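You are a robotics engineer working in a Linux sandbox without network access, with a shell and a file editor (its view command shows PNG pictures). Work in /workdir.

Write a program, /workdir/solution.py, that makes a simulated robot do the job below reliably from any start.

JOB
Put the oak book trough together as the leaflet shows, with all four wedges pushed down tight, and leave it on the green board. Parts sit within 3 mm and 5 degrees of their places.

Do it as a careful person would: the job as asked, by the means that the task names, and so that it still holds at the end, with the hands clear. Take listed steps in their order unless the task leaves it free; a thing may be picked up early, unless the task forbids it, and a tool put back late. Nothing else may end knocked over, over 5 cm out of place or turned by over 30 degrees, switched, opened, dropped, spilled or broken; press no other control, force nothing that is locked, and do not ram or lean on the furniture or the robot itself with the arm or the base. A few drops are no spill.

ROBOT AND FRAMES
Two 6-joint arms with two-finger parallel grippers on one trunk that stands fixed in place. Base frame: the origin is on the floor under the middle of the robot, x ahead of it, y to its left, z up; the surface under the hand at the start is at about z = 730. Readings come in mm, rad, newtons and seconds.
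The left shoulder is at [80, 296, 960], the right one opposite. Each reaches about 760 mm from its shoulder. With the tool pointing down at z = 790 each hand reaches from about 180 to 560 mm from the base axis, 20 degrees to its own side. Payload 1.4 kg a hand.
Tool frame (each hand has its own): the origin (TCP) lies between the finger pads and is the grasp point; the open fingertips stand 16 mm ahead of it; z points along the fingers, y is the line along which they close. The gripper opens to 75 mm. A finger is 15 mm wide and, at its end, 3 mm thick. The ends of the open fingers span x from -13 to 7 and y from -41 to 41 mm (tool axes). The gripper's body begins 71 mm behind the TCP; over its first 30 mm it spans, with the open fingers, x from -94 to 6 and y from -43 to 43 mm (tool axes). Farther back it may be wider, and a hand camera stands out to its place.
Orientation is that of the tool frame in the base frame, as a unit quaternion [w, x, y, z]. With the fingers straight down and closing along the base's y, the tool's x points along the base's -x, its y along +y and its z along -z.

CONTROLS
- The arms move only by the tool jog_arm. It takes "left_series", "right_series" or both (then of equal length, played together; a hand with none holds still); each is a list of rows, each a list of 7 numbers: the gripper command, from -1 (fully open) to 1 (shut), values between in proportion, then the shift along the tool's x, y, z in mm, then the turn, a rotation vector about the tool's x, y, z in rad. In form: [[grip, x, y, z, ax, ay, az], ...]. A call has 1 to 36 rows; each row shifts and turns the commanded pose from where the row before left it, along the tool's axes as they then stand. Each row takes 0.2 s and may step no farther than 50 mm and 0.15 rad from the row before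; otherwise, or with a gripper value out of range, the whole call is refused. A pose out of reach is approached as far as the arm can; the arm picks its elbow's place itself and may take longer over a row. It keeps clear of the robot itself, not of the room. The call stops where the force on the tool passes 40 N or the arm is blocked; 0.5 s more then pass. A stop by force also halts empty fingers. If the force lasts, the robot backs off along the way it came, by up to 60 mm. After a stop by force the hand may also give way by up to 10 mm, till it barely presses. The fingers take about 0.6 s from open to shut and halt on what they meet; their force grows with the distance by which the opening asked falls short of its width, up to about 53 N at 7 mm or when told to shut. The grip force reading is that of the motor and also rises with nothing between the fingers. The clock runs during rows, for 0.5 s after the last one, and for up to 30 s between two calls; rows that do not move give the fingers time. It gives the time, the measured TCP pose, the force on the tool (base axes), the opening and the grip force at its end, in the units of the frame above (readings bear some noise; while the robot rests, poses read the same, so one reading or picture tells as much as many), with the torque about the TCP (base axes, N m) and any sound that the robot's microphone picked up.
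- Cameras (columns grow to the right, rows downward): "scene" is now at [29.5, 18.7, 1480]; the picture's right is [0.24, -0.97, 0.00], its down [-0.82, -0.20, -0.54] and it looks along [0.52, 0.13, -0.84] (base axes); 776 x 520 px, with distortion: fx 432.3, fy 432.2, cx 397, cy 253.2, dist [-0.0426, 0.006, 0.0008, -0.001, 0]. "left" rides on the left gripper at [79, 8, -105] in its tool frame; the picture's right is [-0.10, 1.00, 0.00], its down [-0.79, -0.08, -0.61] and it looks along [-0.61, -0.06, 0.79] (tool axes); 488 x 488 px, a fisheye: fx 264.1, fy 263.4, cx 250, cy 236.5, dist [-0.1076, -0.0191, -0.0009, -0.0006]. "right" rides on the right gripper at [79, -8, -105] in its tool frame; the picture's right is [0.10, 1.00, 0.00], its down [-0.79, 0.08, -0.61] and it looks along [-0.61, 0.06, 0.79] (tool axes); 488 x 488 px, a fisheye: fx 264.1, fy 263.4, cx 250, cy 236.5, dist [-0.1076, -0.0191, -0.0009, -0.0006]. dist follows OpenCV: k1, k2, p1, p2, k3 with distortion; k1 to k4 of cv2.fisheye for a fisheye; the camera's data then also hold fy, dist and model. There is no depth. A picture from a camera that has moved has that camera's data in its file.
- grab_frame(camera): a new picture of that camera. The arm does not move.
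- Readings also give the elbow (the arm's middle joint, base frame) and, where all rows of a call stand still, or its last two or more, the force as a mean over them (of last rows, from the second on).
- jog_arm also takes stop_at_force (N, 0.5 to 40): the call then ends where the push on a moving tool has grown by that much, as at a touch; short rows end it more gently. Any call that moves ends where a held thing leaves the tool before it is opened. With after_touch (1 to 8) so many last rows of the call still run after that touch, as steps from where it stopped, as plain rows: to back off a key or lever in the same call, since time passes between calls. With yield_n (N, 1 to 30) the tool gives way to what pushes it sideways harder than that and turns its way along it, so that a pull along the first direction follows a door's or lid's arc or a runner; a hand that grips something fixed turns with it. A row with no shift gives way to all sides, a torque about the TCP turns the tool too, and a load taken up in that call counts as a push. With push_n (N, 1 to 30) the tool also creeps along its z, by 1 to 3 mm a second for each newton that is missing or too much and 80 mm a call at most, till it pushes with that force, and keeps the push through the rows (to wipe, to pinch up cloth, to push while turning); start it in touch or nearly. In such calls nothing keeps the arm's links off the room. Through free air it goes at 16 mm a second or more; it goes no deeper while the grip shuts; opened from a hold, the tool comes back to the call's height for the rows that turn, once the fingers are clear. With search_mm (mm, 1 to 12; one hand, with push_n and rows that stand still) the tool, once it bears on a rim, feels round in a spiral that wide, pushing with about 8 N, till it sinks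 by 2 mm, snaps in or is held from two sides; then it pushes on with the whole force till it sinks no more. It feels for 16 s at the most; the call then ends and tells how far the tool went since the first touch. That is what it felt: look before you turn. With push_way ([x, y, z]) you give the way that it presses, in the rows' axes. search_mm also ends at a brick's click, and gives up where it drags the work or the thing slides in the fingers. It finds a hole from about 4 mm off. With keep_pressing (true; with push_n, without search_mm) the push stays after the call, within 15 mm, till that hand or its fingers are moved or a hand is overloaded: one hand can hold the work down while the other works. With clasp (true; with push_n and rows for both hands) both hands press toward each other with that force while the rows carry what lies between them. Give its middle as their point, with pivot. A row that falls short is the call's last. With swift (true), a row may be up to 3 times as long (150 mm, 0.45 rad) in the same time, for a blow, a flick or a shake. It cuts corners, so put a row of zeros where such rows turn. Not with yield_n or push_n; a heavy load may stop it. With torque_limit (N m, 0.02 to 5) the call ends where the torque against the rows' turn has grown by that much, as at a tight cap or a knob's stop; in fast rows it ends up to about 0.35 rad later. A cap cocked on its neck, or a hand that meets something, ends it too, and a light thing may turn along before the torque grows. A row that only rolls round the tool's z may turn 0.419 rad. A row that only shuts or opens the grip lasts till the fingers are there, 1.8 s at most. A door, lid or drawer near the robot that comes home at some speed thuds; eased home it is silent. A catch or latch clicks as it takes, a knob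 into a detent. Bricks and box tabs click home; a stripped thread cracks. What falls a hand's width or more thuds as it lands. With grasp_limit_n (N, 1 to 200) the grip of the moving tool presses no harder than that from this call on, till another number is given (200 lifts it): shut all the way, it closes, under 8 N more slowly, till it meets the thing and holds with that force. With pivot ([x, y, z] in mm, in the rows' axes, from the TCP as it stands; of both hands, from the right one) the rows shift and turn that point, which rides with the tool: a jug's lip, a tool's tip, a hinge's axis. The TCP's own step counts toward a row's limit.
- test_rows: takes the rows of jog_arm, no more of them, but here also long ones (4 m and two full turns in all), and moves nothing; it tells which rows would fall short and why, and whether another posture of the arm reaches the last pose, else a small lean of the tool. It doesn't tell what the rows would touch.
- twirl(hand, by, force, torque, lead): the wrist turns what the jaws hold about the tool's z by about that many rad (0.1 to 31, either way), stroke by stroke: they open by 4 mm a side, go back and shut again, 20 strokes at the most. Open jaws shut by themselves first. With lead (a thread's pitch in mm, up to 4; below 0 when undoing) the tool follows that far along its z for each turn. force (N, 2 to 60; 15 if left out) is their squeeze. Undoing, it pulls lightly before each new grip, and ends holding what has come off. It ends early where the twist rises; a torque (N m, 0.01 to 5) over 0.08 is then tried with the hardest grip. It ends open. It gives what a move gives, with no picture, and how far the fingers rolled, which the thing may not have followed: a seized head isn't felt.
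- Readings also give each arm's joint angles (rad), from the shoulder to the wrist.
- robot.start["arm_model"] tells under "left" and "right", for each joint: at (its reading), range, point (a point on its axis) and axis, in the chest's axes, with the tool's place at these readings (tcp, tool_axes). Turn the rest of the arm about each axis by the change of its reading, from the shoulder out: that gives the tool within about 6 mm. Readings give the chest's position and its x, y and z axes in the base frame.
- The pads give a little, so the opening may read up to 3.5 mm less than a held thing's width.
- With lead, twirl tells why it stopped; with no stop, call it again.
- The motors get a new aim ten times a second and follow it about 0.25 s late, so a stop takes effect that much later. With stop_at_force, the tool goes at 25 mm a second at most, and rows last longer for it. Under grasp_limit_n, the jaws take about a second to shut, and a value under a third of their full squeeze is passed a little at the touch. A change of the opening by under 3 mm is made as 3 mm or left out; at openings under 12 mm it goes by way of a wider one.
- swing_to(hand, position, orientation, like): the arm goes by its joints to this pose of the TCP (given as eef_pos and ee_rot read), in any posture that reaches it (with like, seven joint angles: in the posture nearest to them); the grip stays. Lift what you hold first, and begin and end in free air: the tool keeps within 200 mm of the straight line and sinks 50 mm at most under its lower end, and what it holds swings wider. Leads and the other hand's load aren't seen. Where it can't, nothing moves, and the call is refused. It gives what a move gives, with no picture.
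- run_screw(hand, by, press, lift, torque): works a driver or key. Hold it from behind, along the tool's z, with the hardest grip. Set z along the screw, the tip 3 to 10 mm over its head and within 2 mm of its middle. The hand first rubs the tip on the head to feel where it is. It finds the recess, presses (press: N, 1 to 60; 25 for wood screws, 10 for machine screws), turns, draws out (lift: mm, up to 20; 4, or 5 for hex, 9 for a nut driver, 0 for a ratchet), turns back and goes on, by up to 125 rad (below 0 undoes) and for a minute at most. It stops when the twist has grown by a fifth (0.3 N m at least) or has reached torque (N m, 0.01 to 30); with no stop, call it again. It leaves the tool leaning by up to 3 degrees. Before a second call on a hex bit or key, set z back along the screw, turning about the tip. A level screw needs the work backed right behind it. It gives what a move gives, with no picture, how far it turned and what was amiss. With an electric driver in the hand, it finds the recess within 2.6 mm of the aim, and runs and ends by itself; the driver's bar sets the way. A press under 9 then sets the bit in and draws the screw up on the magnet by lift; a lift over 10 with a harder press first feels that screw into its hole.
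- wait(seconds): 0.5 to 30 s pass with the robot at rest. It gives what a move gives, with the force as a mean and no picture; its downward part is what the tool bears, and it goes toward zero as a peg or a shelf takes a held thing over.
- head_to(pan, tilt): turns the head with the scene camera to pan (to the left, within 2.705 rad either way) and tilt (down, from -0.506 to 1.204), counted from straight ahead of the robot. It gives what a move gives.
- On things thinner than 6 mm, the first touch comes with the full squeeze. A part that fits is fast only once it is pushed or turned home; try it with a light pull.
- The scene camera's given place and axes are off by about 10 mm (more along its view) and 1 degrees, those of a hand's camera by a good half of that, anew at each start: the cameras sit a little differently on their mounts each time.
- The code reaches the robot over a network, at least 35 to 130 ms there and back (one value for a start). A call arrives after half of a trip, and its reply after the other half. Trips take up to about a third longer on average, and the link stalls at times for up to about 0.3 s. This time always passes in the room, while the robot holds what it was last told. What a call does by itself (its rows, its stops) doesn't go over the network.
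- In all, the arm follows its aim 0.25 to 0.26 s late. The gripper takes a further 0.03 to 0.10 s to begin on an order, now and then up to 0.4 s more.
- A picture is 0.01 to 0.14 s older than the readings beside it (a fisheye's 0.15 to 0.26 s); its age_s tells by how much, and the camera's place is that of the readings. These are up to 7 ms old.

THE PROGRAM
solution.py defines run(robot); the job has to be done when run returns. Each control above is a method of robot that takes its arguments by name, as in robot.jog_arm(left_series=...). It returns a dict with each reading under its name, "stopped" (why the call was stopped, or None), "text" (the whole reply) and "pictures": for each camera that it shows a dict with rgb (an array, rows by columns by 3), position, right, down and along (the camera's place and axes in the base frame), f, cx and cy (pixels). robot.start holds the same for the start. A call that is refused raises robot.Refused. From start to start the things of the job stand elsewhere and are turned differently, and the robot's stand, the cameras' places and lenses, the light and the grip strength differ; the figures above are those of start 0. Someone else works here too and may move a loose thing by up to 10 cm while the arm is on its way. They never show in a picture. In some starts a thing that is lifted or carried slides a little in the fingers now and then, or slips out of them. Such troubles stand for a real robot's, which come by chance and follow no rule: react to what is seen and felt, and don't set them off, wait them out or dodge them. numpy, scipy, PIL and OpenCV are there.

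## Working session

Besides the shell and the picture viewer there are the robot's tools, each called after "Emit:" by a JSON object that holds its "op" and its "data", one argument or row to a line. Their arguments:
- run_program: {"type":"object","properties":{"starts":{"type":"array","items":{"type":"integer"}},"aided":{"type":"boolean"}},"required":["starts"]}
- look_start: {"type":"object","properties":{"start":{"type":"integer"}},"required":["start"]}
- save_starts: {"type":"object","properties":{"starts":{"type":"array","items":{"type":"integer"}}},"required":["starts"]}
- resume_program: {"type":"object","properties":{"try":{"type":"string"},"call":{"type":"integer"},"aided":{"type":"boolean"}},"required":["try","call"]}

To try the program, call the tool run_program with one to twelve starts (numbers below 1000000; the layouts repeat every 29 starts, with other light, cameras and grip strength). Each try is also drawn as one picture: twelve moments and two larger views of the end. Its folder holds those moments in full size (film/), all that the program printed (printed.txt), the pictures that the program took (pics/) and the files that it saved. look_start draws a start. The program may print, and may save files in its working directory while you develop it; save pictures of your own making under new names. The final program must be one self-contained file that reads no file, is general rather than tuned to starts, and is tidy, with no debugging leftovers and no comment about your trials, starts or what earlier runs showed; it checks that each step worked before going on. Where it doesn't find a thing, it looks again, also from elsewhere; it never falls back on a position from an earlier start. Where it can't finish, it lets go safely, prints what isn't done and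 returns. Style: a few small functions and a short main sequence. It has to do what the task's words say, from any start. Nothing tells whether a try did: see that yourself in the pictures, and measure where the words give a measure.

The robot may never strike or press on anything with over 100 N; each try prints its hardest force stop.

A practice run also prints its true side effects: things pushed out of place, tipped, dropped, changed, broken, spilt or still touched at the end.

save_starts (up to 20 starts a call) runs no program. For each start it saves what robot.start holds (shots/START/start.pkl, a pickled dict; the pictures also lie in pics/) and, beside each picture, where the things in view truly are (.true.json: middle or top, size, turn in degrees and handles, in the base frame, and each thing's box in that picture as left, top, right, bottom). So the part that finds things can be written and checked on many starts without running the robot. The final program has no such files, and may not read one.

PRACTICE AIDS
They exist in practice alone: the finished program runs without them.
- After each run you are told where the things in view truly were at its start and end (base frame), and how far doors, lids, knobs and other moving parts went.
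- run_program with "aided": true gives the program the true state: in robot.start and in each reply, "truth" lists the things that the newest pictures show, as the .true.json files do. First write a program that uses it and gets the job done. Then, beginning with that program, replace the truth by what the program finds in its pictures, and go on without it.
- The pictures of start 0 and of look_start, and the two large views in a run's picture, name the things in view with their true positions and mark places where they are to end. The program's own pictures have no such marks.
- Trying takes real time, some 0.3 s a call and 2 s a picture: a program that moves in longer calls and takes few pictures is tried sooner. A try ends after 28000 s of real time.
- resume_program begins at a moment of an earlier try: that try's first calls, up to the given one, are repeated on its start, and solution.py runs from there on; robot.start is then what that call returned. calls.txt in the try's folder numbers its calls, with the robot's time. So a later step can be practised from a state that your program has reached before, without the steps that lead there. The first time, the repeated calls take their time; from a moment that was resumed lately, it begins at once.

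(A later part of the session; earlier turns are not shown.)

View /tmp/a.png

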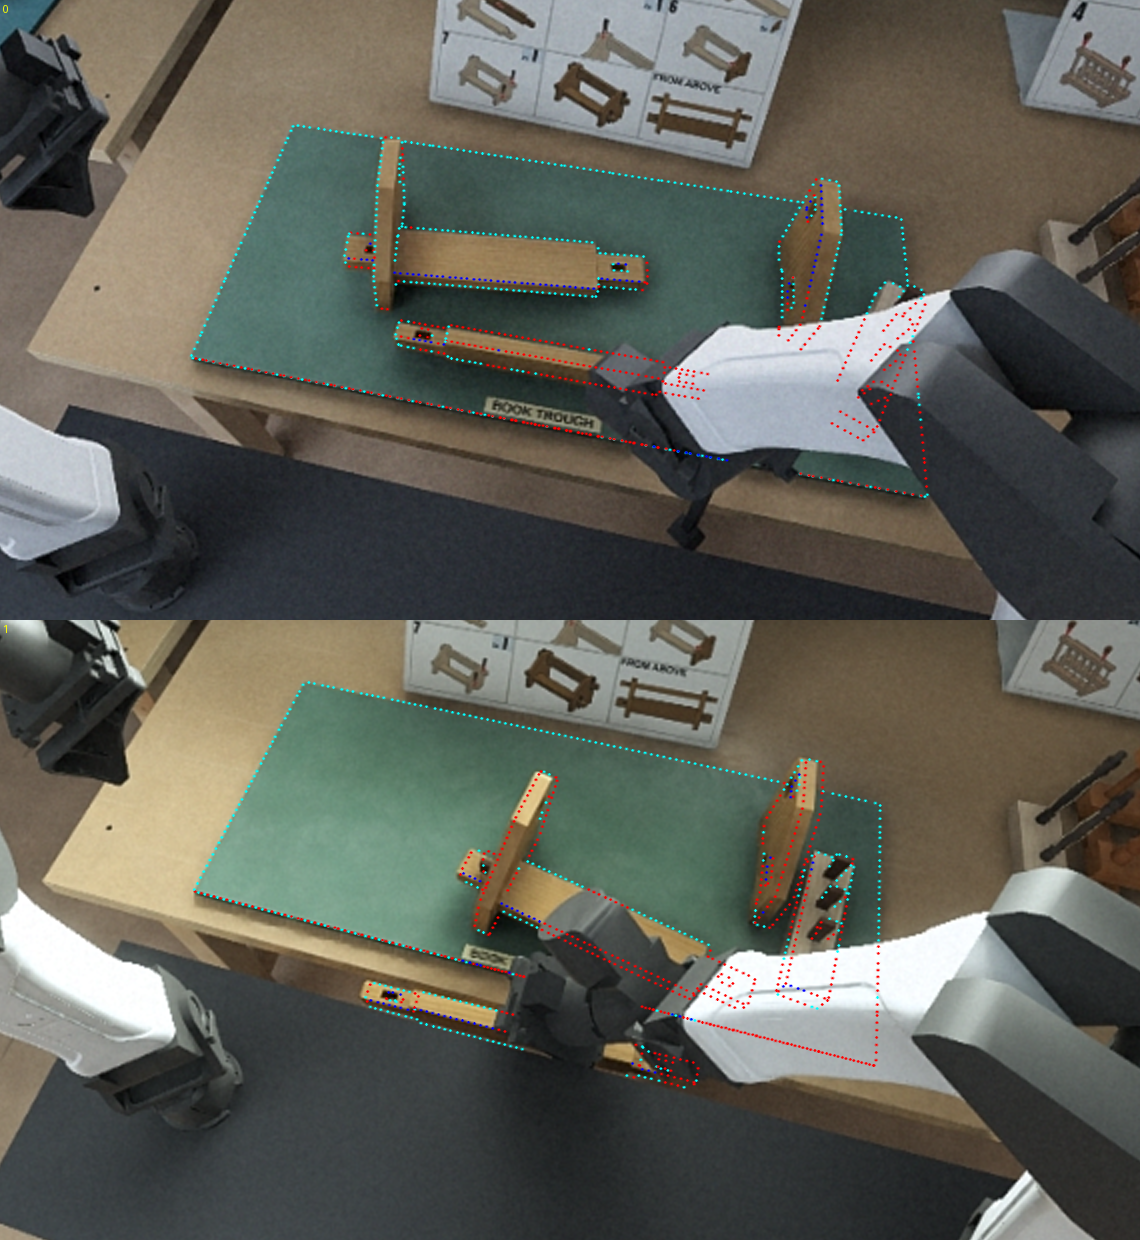

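```bash
cd /workdir; ls; ls runs | tail -20; wc -l src/* solution.py; cat dev/hooks.py
```

```text
dev
pics
runs
shots
solution.py
src
start0
026_start20
026_start23
026_start25
026_start3
026_start4
026_start6
026_start8
027_start0
027_start1
027_start14
027_start18
027_start2
027_start20
027_start23
027_start25
027_start3
027_start4
027_start6
027_start8
028_start23
   133 src/a_geom.py
    69 src/b_kit.py
   212 src/c_see.py
    39 src/d_kin.py
   172 src/e_hand.py
   126 src/f_bench.py
   126 src/f_find.py
   164 src/g_move.py
   195 src/h_grip.py
   156 src/i_join.py
   137 src/j_wedge.py
    76 src/z_main.py
  1747 solution.py
  3352 total


# ======== DEV HOOKS
import sys, pickle, time as _time, base64 as _b64
_count=[0]; CAP=[1150,4]
class _Cap(Exception): pass
_look=Bench.look; _view=Bench.view; _views=[]
def _v(self,camera):
    r=self.robot.grab_frame(camera=camera.name); v=View(r["pictures"][camera.name],camera); _views.append(v)
    tr=r.get('truth') or []
    for t in (tr['things'] if isinstance(tr,dict) else tr):
        k=t['name']; c=np.array(t.get('centre',t.get('top')),float); old=_TR.setdefault(k,[])
        if not any(norm(c-o)<0.6 for o in old[-12:]):
            old.append(c); print(_count[0],_now(self),k,c,t.get('size'),t.get('yaw'),file=_TL,flush=True)
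    if camera.name=='scene' and sys._getframe(1).f_code.co_name not in('look','<listcomp>'): pickle.dump((encode(self,([],{})),[('scene',{**v.lens,'rgb':cv2.imencode('.png',v.lens['rgb'])[1]})]),open('s%03d.pkl'%_count[0],'wb'))
    return v
_TR={}; _TL=open('truth.txt','w')
Bench.view=_v
_LOG=open('log.txt','w')
def log(*a): print(*a,file=_LOG,flush=True)
def _dump(self,tag=''):
    for v in _views:
        im=overlay(v,[self.board]+self.parts,self.blockers(),2)
        if v.fisheye: im=im[::-1,::-1]
        cv2.imwrite('v%03d_%s.jpg'%(_count[0],v.camera.name),im[:,:,::-1],[1,85])
    _views.clear(); _count[0]+=1
def _now(b): return max(h.reply['time_s'] for h in b.hands)
def _l(self,*hands,**k):
    if _now(self)>CAP[0]: log('CAP'); raise _Cap()
    b={h:h.T for h in (*self.hands,self.head)}; state=encode(self,(hands,k)); t=_time.process_time(); s=_look(self,*hands,**k)
    pickle.dump((state,[(v.camera.name,{**v.lens,'rgb':cv2.imencode('.png',v.lens['rgb'])[1]}) for v in _views]),open('k%03d.pkl'%_count[0],'wb'))
    log('  look',_count[0],'t=%.0f'%_now(self),'(%.1fs)'%(_time.process_time()-t),'%.2f'%s,*[h.name[0]+str((gap(b[h],h.T)*[1,1,1,57,57,57]).round(1)) for h in hands],' '.join('%s%.2f/%d'%(p.name[0],p.found,p.in_view) for p in self.parts if p.in_view>10))
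    _dump(self); return s
Bench.look=_l
def checkpoint(bench,name):
    bench.robot.wait(seconds=0.51)
    pickle.dump(encode(bench),open('cp_%s.pkl'%name,'wb'))
    log('checkpoint',name,'t=',_now(bench))
def restore(robot,blob):
    return decode(pickle.loads(_b64.b64decode(blob)),robot)[0]
_upd=Hand.update; _JL=open('joints.txt','w')
def _u(self,reply):
    _upd(self,reply); s=self.side
    print(s,reply['time_s'],*joints_for(s,self.aim)[0].round(5),*self.q.round(5),*reply[s+'_ft_force'],*reply[s+'_torque'],self.opening,reply[s+'_finger_force'],file=_JL,flush=True)
    if 'text' in reply and any(w in reply['text'] for w in ('sound','click','thud','heard')): log('  SOUND',reply['time_s'],[l for l in reply['text'].split('\n') if any(w in l for w in ('sound','click','thud','heard'))])
Hand.update=_u
def _wrap(name):
    f=globals()[name]
    def g(*a,**k):
        log(name,*[x.name if isinstance(x,Thing) else x for x in a if isinstance(x,(Thing,int,float,str))]); return f(*a,**k)
    globals()[name]=g
for _n in ('take','lift','release','put_down','join','hand_over','lay_by','set_wedge','recover','park','fasten','draw_wedge','drive','start_wedge','level','start_end','set_aside','find_again','search','supply_wedge','move_block','bring_together','feed'):
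    if _n in globals(): _wrap(_n)
_choose=choose
def choose(o,r):
    t=_time.process_time(); x=_choose(o,r)
    if sys._getframe(2).f_code.co_name=='ratings' or (sys._getframe(1).f_code.co_name=='travel' and x[1]>0.9): return x
    log('  choose',sys._getframe(1).f_code.co_name,show(x[0]) if isinstance(x[0],np.ndarray) and x[0].shape==(4,4) else '','%.2f (%.1fs)'%(x[1],_time.process_time()-t)); return x
_misfit=misfit
def misfit(*a):
    m=_misfit(*a)
    if sys._getframe(1).f_code.co_name=='miss_at' or sys._getframe(2).f_code.co_name in('drive',): log('    misfit',m)
    return m
def _state(b):
    o=[]
    for bar in b.bars:
        if bar in b.joints:
            o.append('%s L%.1f %s'%(bar.name[0],ENTRY-sunk(bar,b.ends[0],1),misfit(bar,b.ends[0].T@seat_of(bar.name),(0,-TIP,0))[[0,2]].round(1)))
            if b.ends[1] in b.joints or b.right.load is b.ends[1]: o.append('R%.1f'%(ENTRY-sunk(bar,b.ends[1],-1)))
    o+=['w%s%+d %.1f'%(bar.name[0],s,b.short_of_home(w)[2]) for bar in b.bars for s in(1,-1) if (w:=b.wedge_in(bar,s))]
    return 'tilt %.1f '%np.degrees(b.ends[0].T[2,1])+' '.join(o)
_l0=Bench.look
def _l2(self,*e):
    s=_l0(self,*e)
    if self.shelf in self.joints and sys._getframe(1).f_code.co_name in('join','drive','release','level','start_wedge','come_near','miss_at'): log('      ',_state(self))
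    return s
Bench.look=_l2
_gauge=gauge
def gauge(b,w):
    g=_gauge(b,w); log('    gauge %.1f'%g,'%.2f/%d'%(w.found,w.in_view),b.short_of_home(w)); return g
_search=search
def search(b,v,p):
    r=_search(b,v,p); log('    found',r,'%.2f'%p.found,show(p.T)); return r
_print=print; _tr=[0]
def print(*a,**k):
    _print(*a,**k)
    if not k:
        log('PRINT',*a)
        if str(a[0]).startswith('While'):
            _tr[0]+=1
            if _tr[0]>CAP[1]: raise _Cap()
def _cp(name):
    f=globals()[name]
    def g(b,*a):
        f(b,*a); _cp.n+=1; checkpoint(b,str(_cp.n))
    globals()[name]=g
_cp.n=0; _cp('join'); _cp('fasten')
_run=run
def run(robot):
    try: _run(robot)
    except _Cap: _print('cap')
```

```bash
cd /workdir; cat src/a_geom.py src/b_kit.py src/d_kin.py src/e_hand.py
```

```text
import collections
import functools
import itertools

import cv2
import numpy as np
from scipy.spatial import ConvexHull
from scipy.spatial.distance import cdist
from scipy.spatial.transform import Rotation

# ---------------------------------------------------------------- poses (4 x 4, mm)

X, Y, Z = np.eye(3)
norm = np.linalg.norm


def pose(at=(0, 0, 0), turn=(0, 0, 0)):
    """A pose from a position and a rotation vector (rad) or matrix."""
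    T = np.eye(4)
    T[:3, :3] = turn if np.ndim(turn) == 2 else Rotation.from_rotvec(turn).as_matrix()
    T[:3, 3] = at
    return T


def shift(x=0.0, y=0.0, z=0.0):
    return pose((x, y, z))


def spin(axis, degrees):
    return pose(turn=axis * np.radians(degrees))


def inv(T):
    return pose(-T[:3, :3].T @ T[:3, 3], T[:3, :3].T)


def apply(T, points):
    return np.asarray(points, float) @ T[:3, :3].T + T[:3, 3]


def rotvec(T):
    return Rotation.from_matrix(T[:3, :3]).as_rotvec()


def gap(A, B):
    """Shift and turn (base axes) that take pose A to pose B."""
    return np.r_[B[:3, 3] - A[:3, 3], rotvec(B @ inv(A))]


def moved(T, step):
    """Pose T shifted and turned about its own origin (base axes)."""
    return pose(T[:3, 3] + step[:3], pose(turn=step[3:])[:3, :3] @ T[:3, :3])


def lever(arm):
    """Turns a small motion about one point into the same motion about a point `arm` from it."""
    return np.block([[np.eye(3), np.cross(np.eye(3), arm).T], [np.zeros((3, 3)), np.eye(3)]])


def between(A, B, step):
    """Poses along the straight way from A to B, about `step` mm apart."""
    change = gap(A, B)
    count = int(max(norm(change[:3]), 300 * norm(change[3:])) / step) + 1
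    return [moved(A, change * k / count) for k in range(1, count + 1)]


def heading(T):
    return np.degrees(np.arctan2(T[1, 0] - T[0, 1], T[0, 0] + T[1, 1]))


# ---------------------------------------------------------------- shapes


def box(xs, ys, zs):
    return np.array(list(itertools.product(xs, ys, zs)), float)


def planes(corners):
    return np.unique(ConvexHull(corners).equations.round(6), axis=0)


def span(faces, origin, rays):
    """Where the rays enter and leave a convex body, in ray lengths."""
    slope = rays @ faces[:, :3].T
    slope[np.abs(slope) < 1e-9] = 1e-9
    t = -(faces[:, :3] @ origin + faces[:, 3]) / slope
    return np.where(slope < 0, t, 0).max(1).clip(0), np.where(slope > 0, t, 1e9).min(1)


class Shape:
    """Convex solids less convex holes, with points sampled along their sharp edges."""

    def __init__(self, solids, holes=(), colour="oak", pitch=1.5):
        self.solids, self.holes = [planes(c) for c in solids], [planes(c) for c in holes]
        self.pieces, self.corners, self.colour, self.pitch = solids, np.vstack(solids), colour, pitch
        edges = [self.edges(c, 1) for c in solids] + [self.edges(c, -1) for c in holes]
        self.points, self.along, self.side_a, self.side_b = (np.vstack(e) for e in zip(*edges))

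    def contains(self, points, margin=0.0):
        def within(bodies, grow):
            return sum(((points @ f[:, :3].T + f[:, 3] < grow).all(-1) for f in bodies), np.zeros(points.shape[:-1], bool))
        return within(self.solids, margin) & ~within(self.holes, -margin)

    def distance(self, points):
        return np.min([(points @ f[:, :3].T + f[:, 3]).max(1) for f in self.solids], axis=0)

    def edges(self, corners, sign):
        """Point, direction and both face normals along the outer edges that this piece makes."""
        faces, rows = planes(corners), []
        on = np.abs(corners @ faces[:, :3].T + faces[:, 3]) < 1e-3
        for i, j in itertools.combinations(range(len(corners)), 2):
            shared = faces[on[i] & on[j], :3] * sign
            if len(shared) == 2:
                length = norm(corners[j] - corners[i])
                along, n = (corners[j] - corners[i]) / length, int(length / self.pitch)
                for k in range(n):
                    p = corners[i] + along * length * (k + 0.5) / n
                    rows += [(p, along, shared[0] * s, shared[1] * t) for s, t in ([(1, 1)] if sign > 0 else [(1, -1), (-1, 1)])]
        p, along, a, b = (np.array(c) for c in zip(*rows))
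        probes = [self.contains(p + 0.05 * (a * s + b * t)) for s, t in ((-1, -1), (1, -0.9), (-0.9, 1), (1, 1))]
        keep = probes[0] & ~probes[1] & ~probes[2] & ~probes[3]
        return p[keep], along[keep], a[keep], b[keep]

    def first_hit(self, origin, rays):
        """How far along each ray (in ray lengths) the shape begins."""
        first = np.full(len(rays), np.inf)
        holes = [span(f, origin, rays) for f in self.holes]
        for faces in self.solids:
            near, far = span(faces, origin, rays)
            for enter, leave in holes:
                near = np.where((enter <= near + 1e-4) & (leave > near) & (leave > enter), leave + 1e-4, near)
            first = np.where(near < far, np.minimum(first, near), first)
        return first


# ---------------------------------------------------------------- the kit
# Part axes, as in the finished trough: x to the back, y to the left, z up.

BOARD_Z = 740.0
SHOULDER, TIP = 110.0, 164.0
ENTRY = TIP - SHOULDER
END_HALF = 9.0
SLOT_Y, SLOT_HALF = (126.2, 142.7), 4.2
MORTISE = {"shelf": (-21.0, 39.2), "rail": (45.2, 105.7)}
TENON = {"shelf": (16.0, 9.0), "rail": (9.0, 12.0)}
BODY = {"shelf": (29.0, 9.0), "rail": (9.0, 22.0)}
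WEDGE_LENGTH, TIGHT = 64.0, 45.0
POCKETS = (-60, -20, 20, 60)
WEIGHT = {"shelf": 2.0, "rail": 1.5, "end": 1.8, "block": 1.1, "wedge": 0.05}


def bar_shape(kind):
    (w, h), (a, b) = BODY[kind], TENON[kind]
    tenons = np.vstack([box((-a, a), (1.5 - TIP, TIP - 1.5), (-b, b)), box((1.5 - a, a - 1.5), (-TIP, TIP), (1.5 - b, b - 1.5))])
    slots = [box((-SLOT_HALF, SLOT_HALF), np.multiply(SLOT_Y, s), (-b, b)) for s in (1, -1)]
    return Shape([box((-w, w), (-SHOULDER, SHOULDER), (-h, h)), tenons], slots)


def end_shape():
    faces = (-END_HALF, END_HALF)
    outline = [(x, y, z) for x, z in ((-70, 0), (70, 0), (70, 125), (60, 135), (0, 135), (-70, 70)) for y in faces]
    holes = [np.vstack([box((-40, 40), faces, [0]), box((-40, 25), faces, [11.3])])]
    for kind, (x, z) in MORTISE.items():
        a, b = np.add(TENON[kind], 0.6)
        holes.append(box((x - a, x + a), faces, (z - b, z + b)))
    return Shape([np.array(outline, float)], holes)


SHAPES = {
    "board": Shape([box((-165, 165), (-380, 380), (-1, 0))], colour="green", pitch=4),
    "shelf": bar_shape("shelf"),
    "rail": bar_shape("rail"),
    "end": end_shape(),
    "block": Shape([box((-85, 85), (-22, 22), (0, 30))], colour="pale"),
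    "wedge": Shape([np.vstack([box((-x, x), (-y, y), [z]) for x, y, z in
                               ((3, 4.1, 0), (3.8, 4.85, 0.8), (3.8, 8.35, 63.2), (3, 7.6, WEDGE_LENGTH))])], colour="dark", pitch=1),
}


def seat_of(kind):
    """Where a bar or the right end sits, in the axes of the left end."""
    if kind == "end":
        return shift(y=-2 * (SHOULDER + END_HALF))
    return shift(MORTISE[kind][0], -SHOULDER - END_HALF, MORTISE[kind][1])


def slot_of(kind, side, depth=TIGHT, short=0.0):
    """A wedge whose tip is so far down its slot, in the axes of a bar that is so far short of home. At first it leans away from the end."""
    lean = np.interp(depth, (10, TIGHT), (8, 3.2))
    return shift(0, side * (135.35 + short / 2), TENON[kind][1]) @ spin(X, -lean * side) @ shift(z=-depth)


def finger_shape(sign):
    levels = [box((back, 7), (0, sign * thick), [z]) for z, back, thick in
              ((15, -6, 1.3), (-5, -22.5, 4.8), (-14, -28, 6.5), (-37, -43, 16), (-51.5, -57, 22), (-64, -57, 22))]
    return Shape([np.vstack(pair) for pair in zip(levels, levels[1:])], colour="grey")


FINGERS = {sign: finger_shape(sign) for sign in (1, -1)}
PALM = Shape([box((-94, 6), (-43, 43), (-101, -65))], pitch=10)
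FINGER_POINTS = np.vstack([box(np.linspace(back, 7, int(-back / 12) + 2), (0, thick), [z]) for z, back, thick in
                           ((16, -7, 3), (6, -15, 4), (-5, -24, 5), (-15, -33, 7), (-26, -44, 12), (-38, -58, 17), (-52, -98, 22))])


# ---------------------------------------------------------------- the arms' geometry

SIDES = {"left": 1, "right": -1}
JOINTS = [0, 1, 3, 4, 5, 6]
LOW, HIGH = np.array([-2.58, -1.53, 0.035, -1.53, 0.035, -2.05]), np.array([3.01, 2.05, 3.05, 1.53, 3.1, 2.05])
UPPER_ARM, FOREARM, CRANK, WRIST = 264.0, np.hypot(60, 245), np.arctan2(60, 245), 74.0
WRIST_TO_TCP = np.array([44.0, 0.0, 166.3])


def tool(yaw=0.0, pitch=0.0):
    """Fingers down and closing along y; then swung forward by pitch and round by yaw (degrees)."""
    return spin(Z, yaw) @ spin(Y, 180 - pitch)


def links(side, q):
    """Poses of the elbow, the forearm's end, the wrist and the tool."""
    s = SIDES[side]
    elbow = pose((60, 300 * s, 960), -s * q[0] * Z) @ pose((20, 0, 0), q[1] * Y) @ shift(z=UPPER_ARM)
    forearm = elbow @ pose(turn=(q[2] - CRANK) * Y) @ shift(z=FOREARM)
    wrist = forearm @ pose(turn=(q[3] + CRANK) * Y) @ pose((0, 0, WRIST), s * (np.pi / 2 - q[4]) * X)
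    return elbow, forearm, wrist, wrist @ pose(turn=-s * q[5] * Z) @ pose(WRIST_TO_TCP)


def joints_for(side, T):
    """Joint angles for a tool pose, and how far they stay from the arm's limits (below 0: out of reach)."""
    s = SIDES[side]
    x, y, z = apply(T, -WRIST_TO_TCP) - (60, 300 * s, 960)
    azimuth = np.arctan2(y, x)
    R = pose(turn=-azimuth * Z)[:3, :3] @ T[:3, :3]
    pitch = np.arctan2(R[0, 2], R[2, 2]) % (2 * np.pi)
    ahead, up = np.hypot(x, y) - 20 - WRIST * np.sin(pitch), z - WRIST * np.cos(pitch)
    stretch = (ahead ** 2 + up ** 2 - UPPER_ARM ** 2 - FOREARM ** 2) / (2 * UPPER_ARM * FOREARM)
    bend = np.arccos(np.clip(stretch, -1, 1))
    shoulder = np.arctan2(ahead, up) - np.arctan2(FOREARM * np.sin(bend), UPPER_ARM + FOREARM * np.cos(bend))
    q = np.array([-s * azimuth, shoulder, bend + CRANK, pitch - shoulder - bend - CRANK,
                  np.arccos(-s * R[1, 2]), -s * np.arctan2(R[1, 0], R[1, 1])])
    return q, min((q - LOW).min(), (HIGH - q).min(), 0.98 - stretch)


# ---------------------------------------------------------------- the hands

FRICTION = np.array([7, 23, 18, 10, 14, 9]) * 1e-3
JITTER = np.array([1.2, 3, 3.5, 1.7, 1.3, 1.5]) * 1e-3
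STIFFNESS = np.array([80, 80, 80, 10, 10, 10]) * 1e3
SUBSETS = [np.flatnonzero(s) for s in itertools.product((0, 1), repeat=6)][1:]


class Trouble(Exception):
    """A step did not go as it should; `part` is one that has to be found again."""

    def __init__(self, message, part=None):
        super().__init__(message)
        self.part = part


def read_pose(reply, side):
    w, x, y, z = reply[side + "_ee_rot"]
    return pose(reply[side + "_eef_pos"], Rotation.from_quat([x, y, z, w]).as_matrix())


class Hand(Thing):
    """An arm with its gripper and camera. Its pose is the true one, as far as the pictures have shown it."""

    def __init__(self, robot, side):
        super().__init__(side + " hand", read_pose(robot.start, side))
        self.robot, self.side, self.sign = robot, side, SIDES[side]
        self.attach(None, 6, 2)
        self.camera = Thing(side, camera_pose(robot.start["pictures"][side]))
        self.camera.attach(self, 4.5, 0.5)
        self.fingers = {s: Thing("finger", self.T, FINGERS[s], self) for s in (1, -1)}
        self.palm = Thing("palm", self.T, PALM, self)
        self.aim, self.grip, self.load, self.width, self.standing = self.T, -1.0, None, 0.0, False
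        self.lead = np.array([FRICTION, FRICTION]) * 1.15
        self.bias, self.base, self.offsets = np.zeros(12), np.eye(4), np.zeros(6)
        self.doubt = np.diag(np.r_[[0.04] * 6, [12] * 3, [0.03] * 3]) ** 2
        self.update(robot.start)

    def update(self, reply):
        self.reply, self.opening = reply, reply[self.side + "_opening"]
        self.q = joints_for(self.side, read_pose(reply, self.side))[0]
        self.place(self.pose_at(self.q))
        for s, finger in self.fingers.items():
            finger.place(self.T @ shift(y=s * self.opening / 2))

    def pose_at(self, q):
        return self.base @ links(self.side, q + self.offsets)[-1]

    def joints(self, T):
        q, stretch = joints_for(self.side, inv(self.base) @ T)
        q = q - self.offsets
        return q, min(stretch, joints_for(self.side, links(self.side, q)[-1])[1])

    def jacobian(self, point, q):
        T = self.pose_at(q)
        return lever(point - T[:3, 3]) @ np.column_stack([gap(T, self.pose_at(q + 1e-4 * e)) / 1e-4 for e in np.eye(6)])

    def learn(self, unloaded):
        """Takes in a measured pose: the arm's joint offsets and the lie of its base follow from it."""
        foot = shift(60, 300 * self.sign, 900)
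        if unloaded:
            miss = gap(self.base @ links(self.side, self.q + self.bias[:6])[-1], self.T)
            H = np.hstack([self.jacobian(self.at, self.q), lever(self.at - foot[:3, 3])])
            gain = self.doubt @ H.T @ np.linalg.inv(H @ self.doubt @ H.T + np.diag([4.0] * 3 + [0.016] * 3) ** 2)
            self.bias += gain @ miss
            self.doubt -= gain @ H @ self.doubt
            self.base = moved(foot, self.bias[6:]) @ inv(foot)
        self.offsets = joints_for(self.side, inv(self.base) @ self.T)[0] - self.q

    def play(self, path):
        """Sends joint angles as rows, one every 0.2 s."""
        rows = []
        for q in path:
            for T in between(self.aim, links(self.side, q)[-1], 42):
                step, self.aim = inv(self.aim) @ T, T
                rows.append([self.grip, *step[:3, 3].tolist(), *rotvec(step).tolist()])
        for k in range(0, len(rows), 36):
            self.update(self.robot.jog_arm(**{self.side + "_series": rows[k:k + 36]}))
            if self.reply["stopped"] or "out of reach" in self.reply["text"]:
                why = self.reply["stopped"] or "out of reach"
                self.relax()
                raise Trouble(f"the {self.name} was stopped: {why}")

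    def relax(self):
        """Makes the arm's aim the pose where it stands."""
        self.aim = read_pose(self.reply, self.side)
        self.update(self.robot.swing_to(hand=self.side, position=self.reply[self.side + "_eef_pos"], orientation=self.reply[self.side + "_ee_rot"]))

    def droop(self, q):
        """How far the aim has to lie from these joint angles to bear the load; where it stands on the board, only to keep it upright."""
        if not self.load:
            return np.zeros(6)
        T = self.pose_at(q)
        loads = [(apply(T @ inv(self.T) @ p.T, p.shape.corners.mean(0)), WEIGHT[p.name]) for p in self.load.family()]
        if self.standing:
            loads.append(((T @ inv(self.T) @ self.load.T)[:3, 3], -1 - sum(w for _, w in loads)))
        J = self.jacobian(T[:3, 3], q)
        return sum(weight * (lever(point - T[:3, 3]) @ J)[2] for point, weight in loads) / STIFFNESS

    def sag(self, q):
        return (self.lead[0] - self.lead[1]) * 0.35 + self.droop(q)

    def follow(self, path):
        """Goes through joint angles, leading each joint by its friction, and rests at the last."""
        steps = np.diff([self.q] + list(path), axis=0)
        rows = [q + self.sag(q) + 0.8 * FRICTION * np.tanh(step / 0.002) for q, step in zip(path, steps)]
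        self.play(rows + [rows[-1], path[-1] + self.sag(path[-1])])

    def glide(self, T, step=12):
        self.follow([self.joints(P)[0] for P in between(self.T, T, step)])

    def nudge(self, T, point, weights):
        """One short pulse toward a nearby pose, on the joints that do it most surely. Gives whether it moved any."""
        J = weights @ self.jacobian(point, self.q)
        miss = weights @ lever(point - self.at) @ gap(self.T, T)
        doubt = 0.1 * np.sum(J ** 2, axis=0)
        options = [(miss @ miss, np.zeros(6))]
        for some in SUBSETS:
            step, part = np.zeros(6), J[:, some]
            step[some] = np.linalg.solve(part.T @ part + np.diag(doubt[some]), part.T @ miss)
            options.append((np.sum((J @ step - miss) ** 2) + doubt @ step ** 2 + np.sum((part * JITTER[some]) ** 2), step))
        step = min(options, key=lambda o: o[0])[1] * 1.1
        if not step.any():
            return False
        way, before = np.sign(step), self.q
        used = ((way < 0).astype(int), np.arange(6))
        pulse = self.droop(before) + way * self.lead[used] + step + step.clip(-0.008, 0.008)
        self.play([before + np.where(way == 0, self.sag(before), pulse), before + step + self.sag(before)])
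        made = (self.q - before) * way
        short = 0.7 * (np.abs(step) - made)
        self.lead[used] += np.abs(way) * np.where(made < 0.001, np.maximum(short, 0.002), short).clip(-0.008, 0.008)
        self.lead = self.lead.clip(0.3 * FRICTION, 2.5 * FRICTION)
        return True

    def settle(self, T, within=1.0, point=None, axis=None, turn=50, tries=8):
        """Nudges till the point that rides with the tool is within so many mm of where pose T has it.

        A miss along the given axis counts little; a turn of one radian counts as `turn` mm."""
        tip = apply(inv(self.T), self.at if point is None else point)
        weights = np.diag([1.0] * 3 + [turn] * 3)
        if axis is not None:
            weights[:3, :3] -= 0.6 * np.outer(axis, axis)
        for _ in range(tries):
            point = apply(self.T, tip)
            if norm(weights @ lever(point - self.at) @ gap(self.T, T)) < within or not self.nudge(T, point, weights):
                break

    def push(self, point, force):
        """Bears on a point with a force (base axes) for a moment, by bending the soft joints."""
        bend = force @ self.jacobian(point, self.q)[:3] / STIFFNESS
        bend += FRICTION * np.tanh(bend / FRICTION)
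        for shares in ((0.2, 0.4, 0.6, 0.8, 1, 1, 1), (0.6, 0.3, 0, 0)):
            self.play([self.q + self.sag(self.q) + share * bend for share in shares])

    def set_opening(self, mm):
        self.grip = float(np.clip(1 - mm / 37.5, -1, 1))
        self.update(self.robot.jog_arm(**{self.side + "_series": [[self.grip, 0, 0, 0, 0, 0, 0]] * 3}))

    def balls(self, T, opening):
        """Centres and radii of balls that stand for the gripper, camera, wrist and forearm at a tool pose."""
        elbow, forearm, wrist, _ = (self.base @ P for P in links(self.side, joints_for(self.side, inv(self.base) @ T)[0]))
        camera = apply(inv(self.T), self.camera.at)
        fingers = FINGER_POINTS + [0, opening / 2, 0]
        half = max(43, opening / 2 + 22) - 12
        palm = box(np.linspace(-85, -5, 5), np.linspace(-half, half, 5), (-76, -90))
        groups = [(apply(T, np.vstack([fingers, fingers * [1, -1, 1]])), 0), (apply(T, palm), 13),
                  (apply(T, box([-44], [0], (-115, -140))), 32), (apply(T, [camera - (0, 0, 6)]), 19),
                  (apply(T, np.linspace(camera, (-15, 0, -125), 6)), 6), ([wrist[:3, 3]], 44),
                  (np.linspace(forearm[:3, 3], elbow[:3, 3], 6), 42)]
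        return np.vstack([g for g, _ in groups]), np.concatenate([np.full(len(g), r) for g, r in groups])
```

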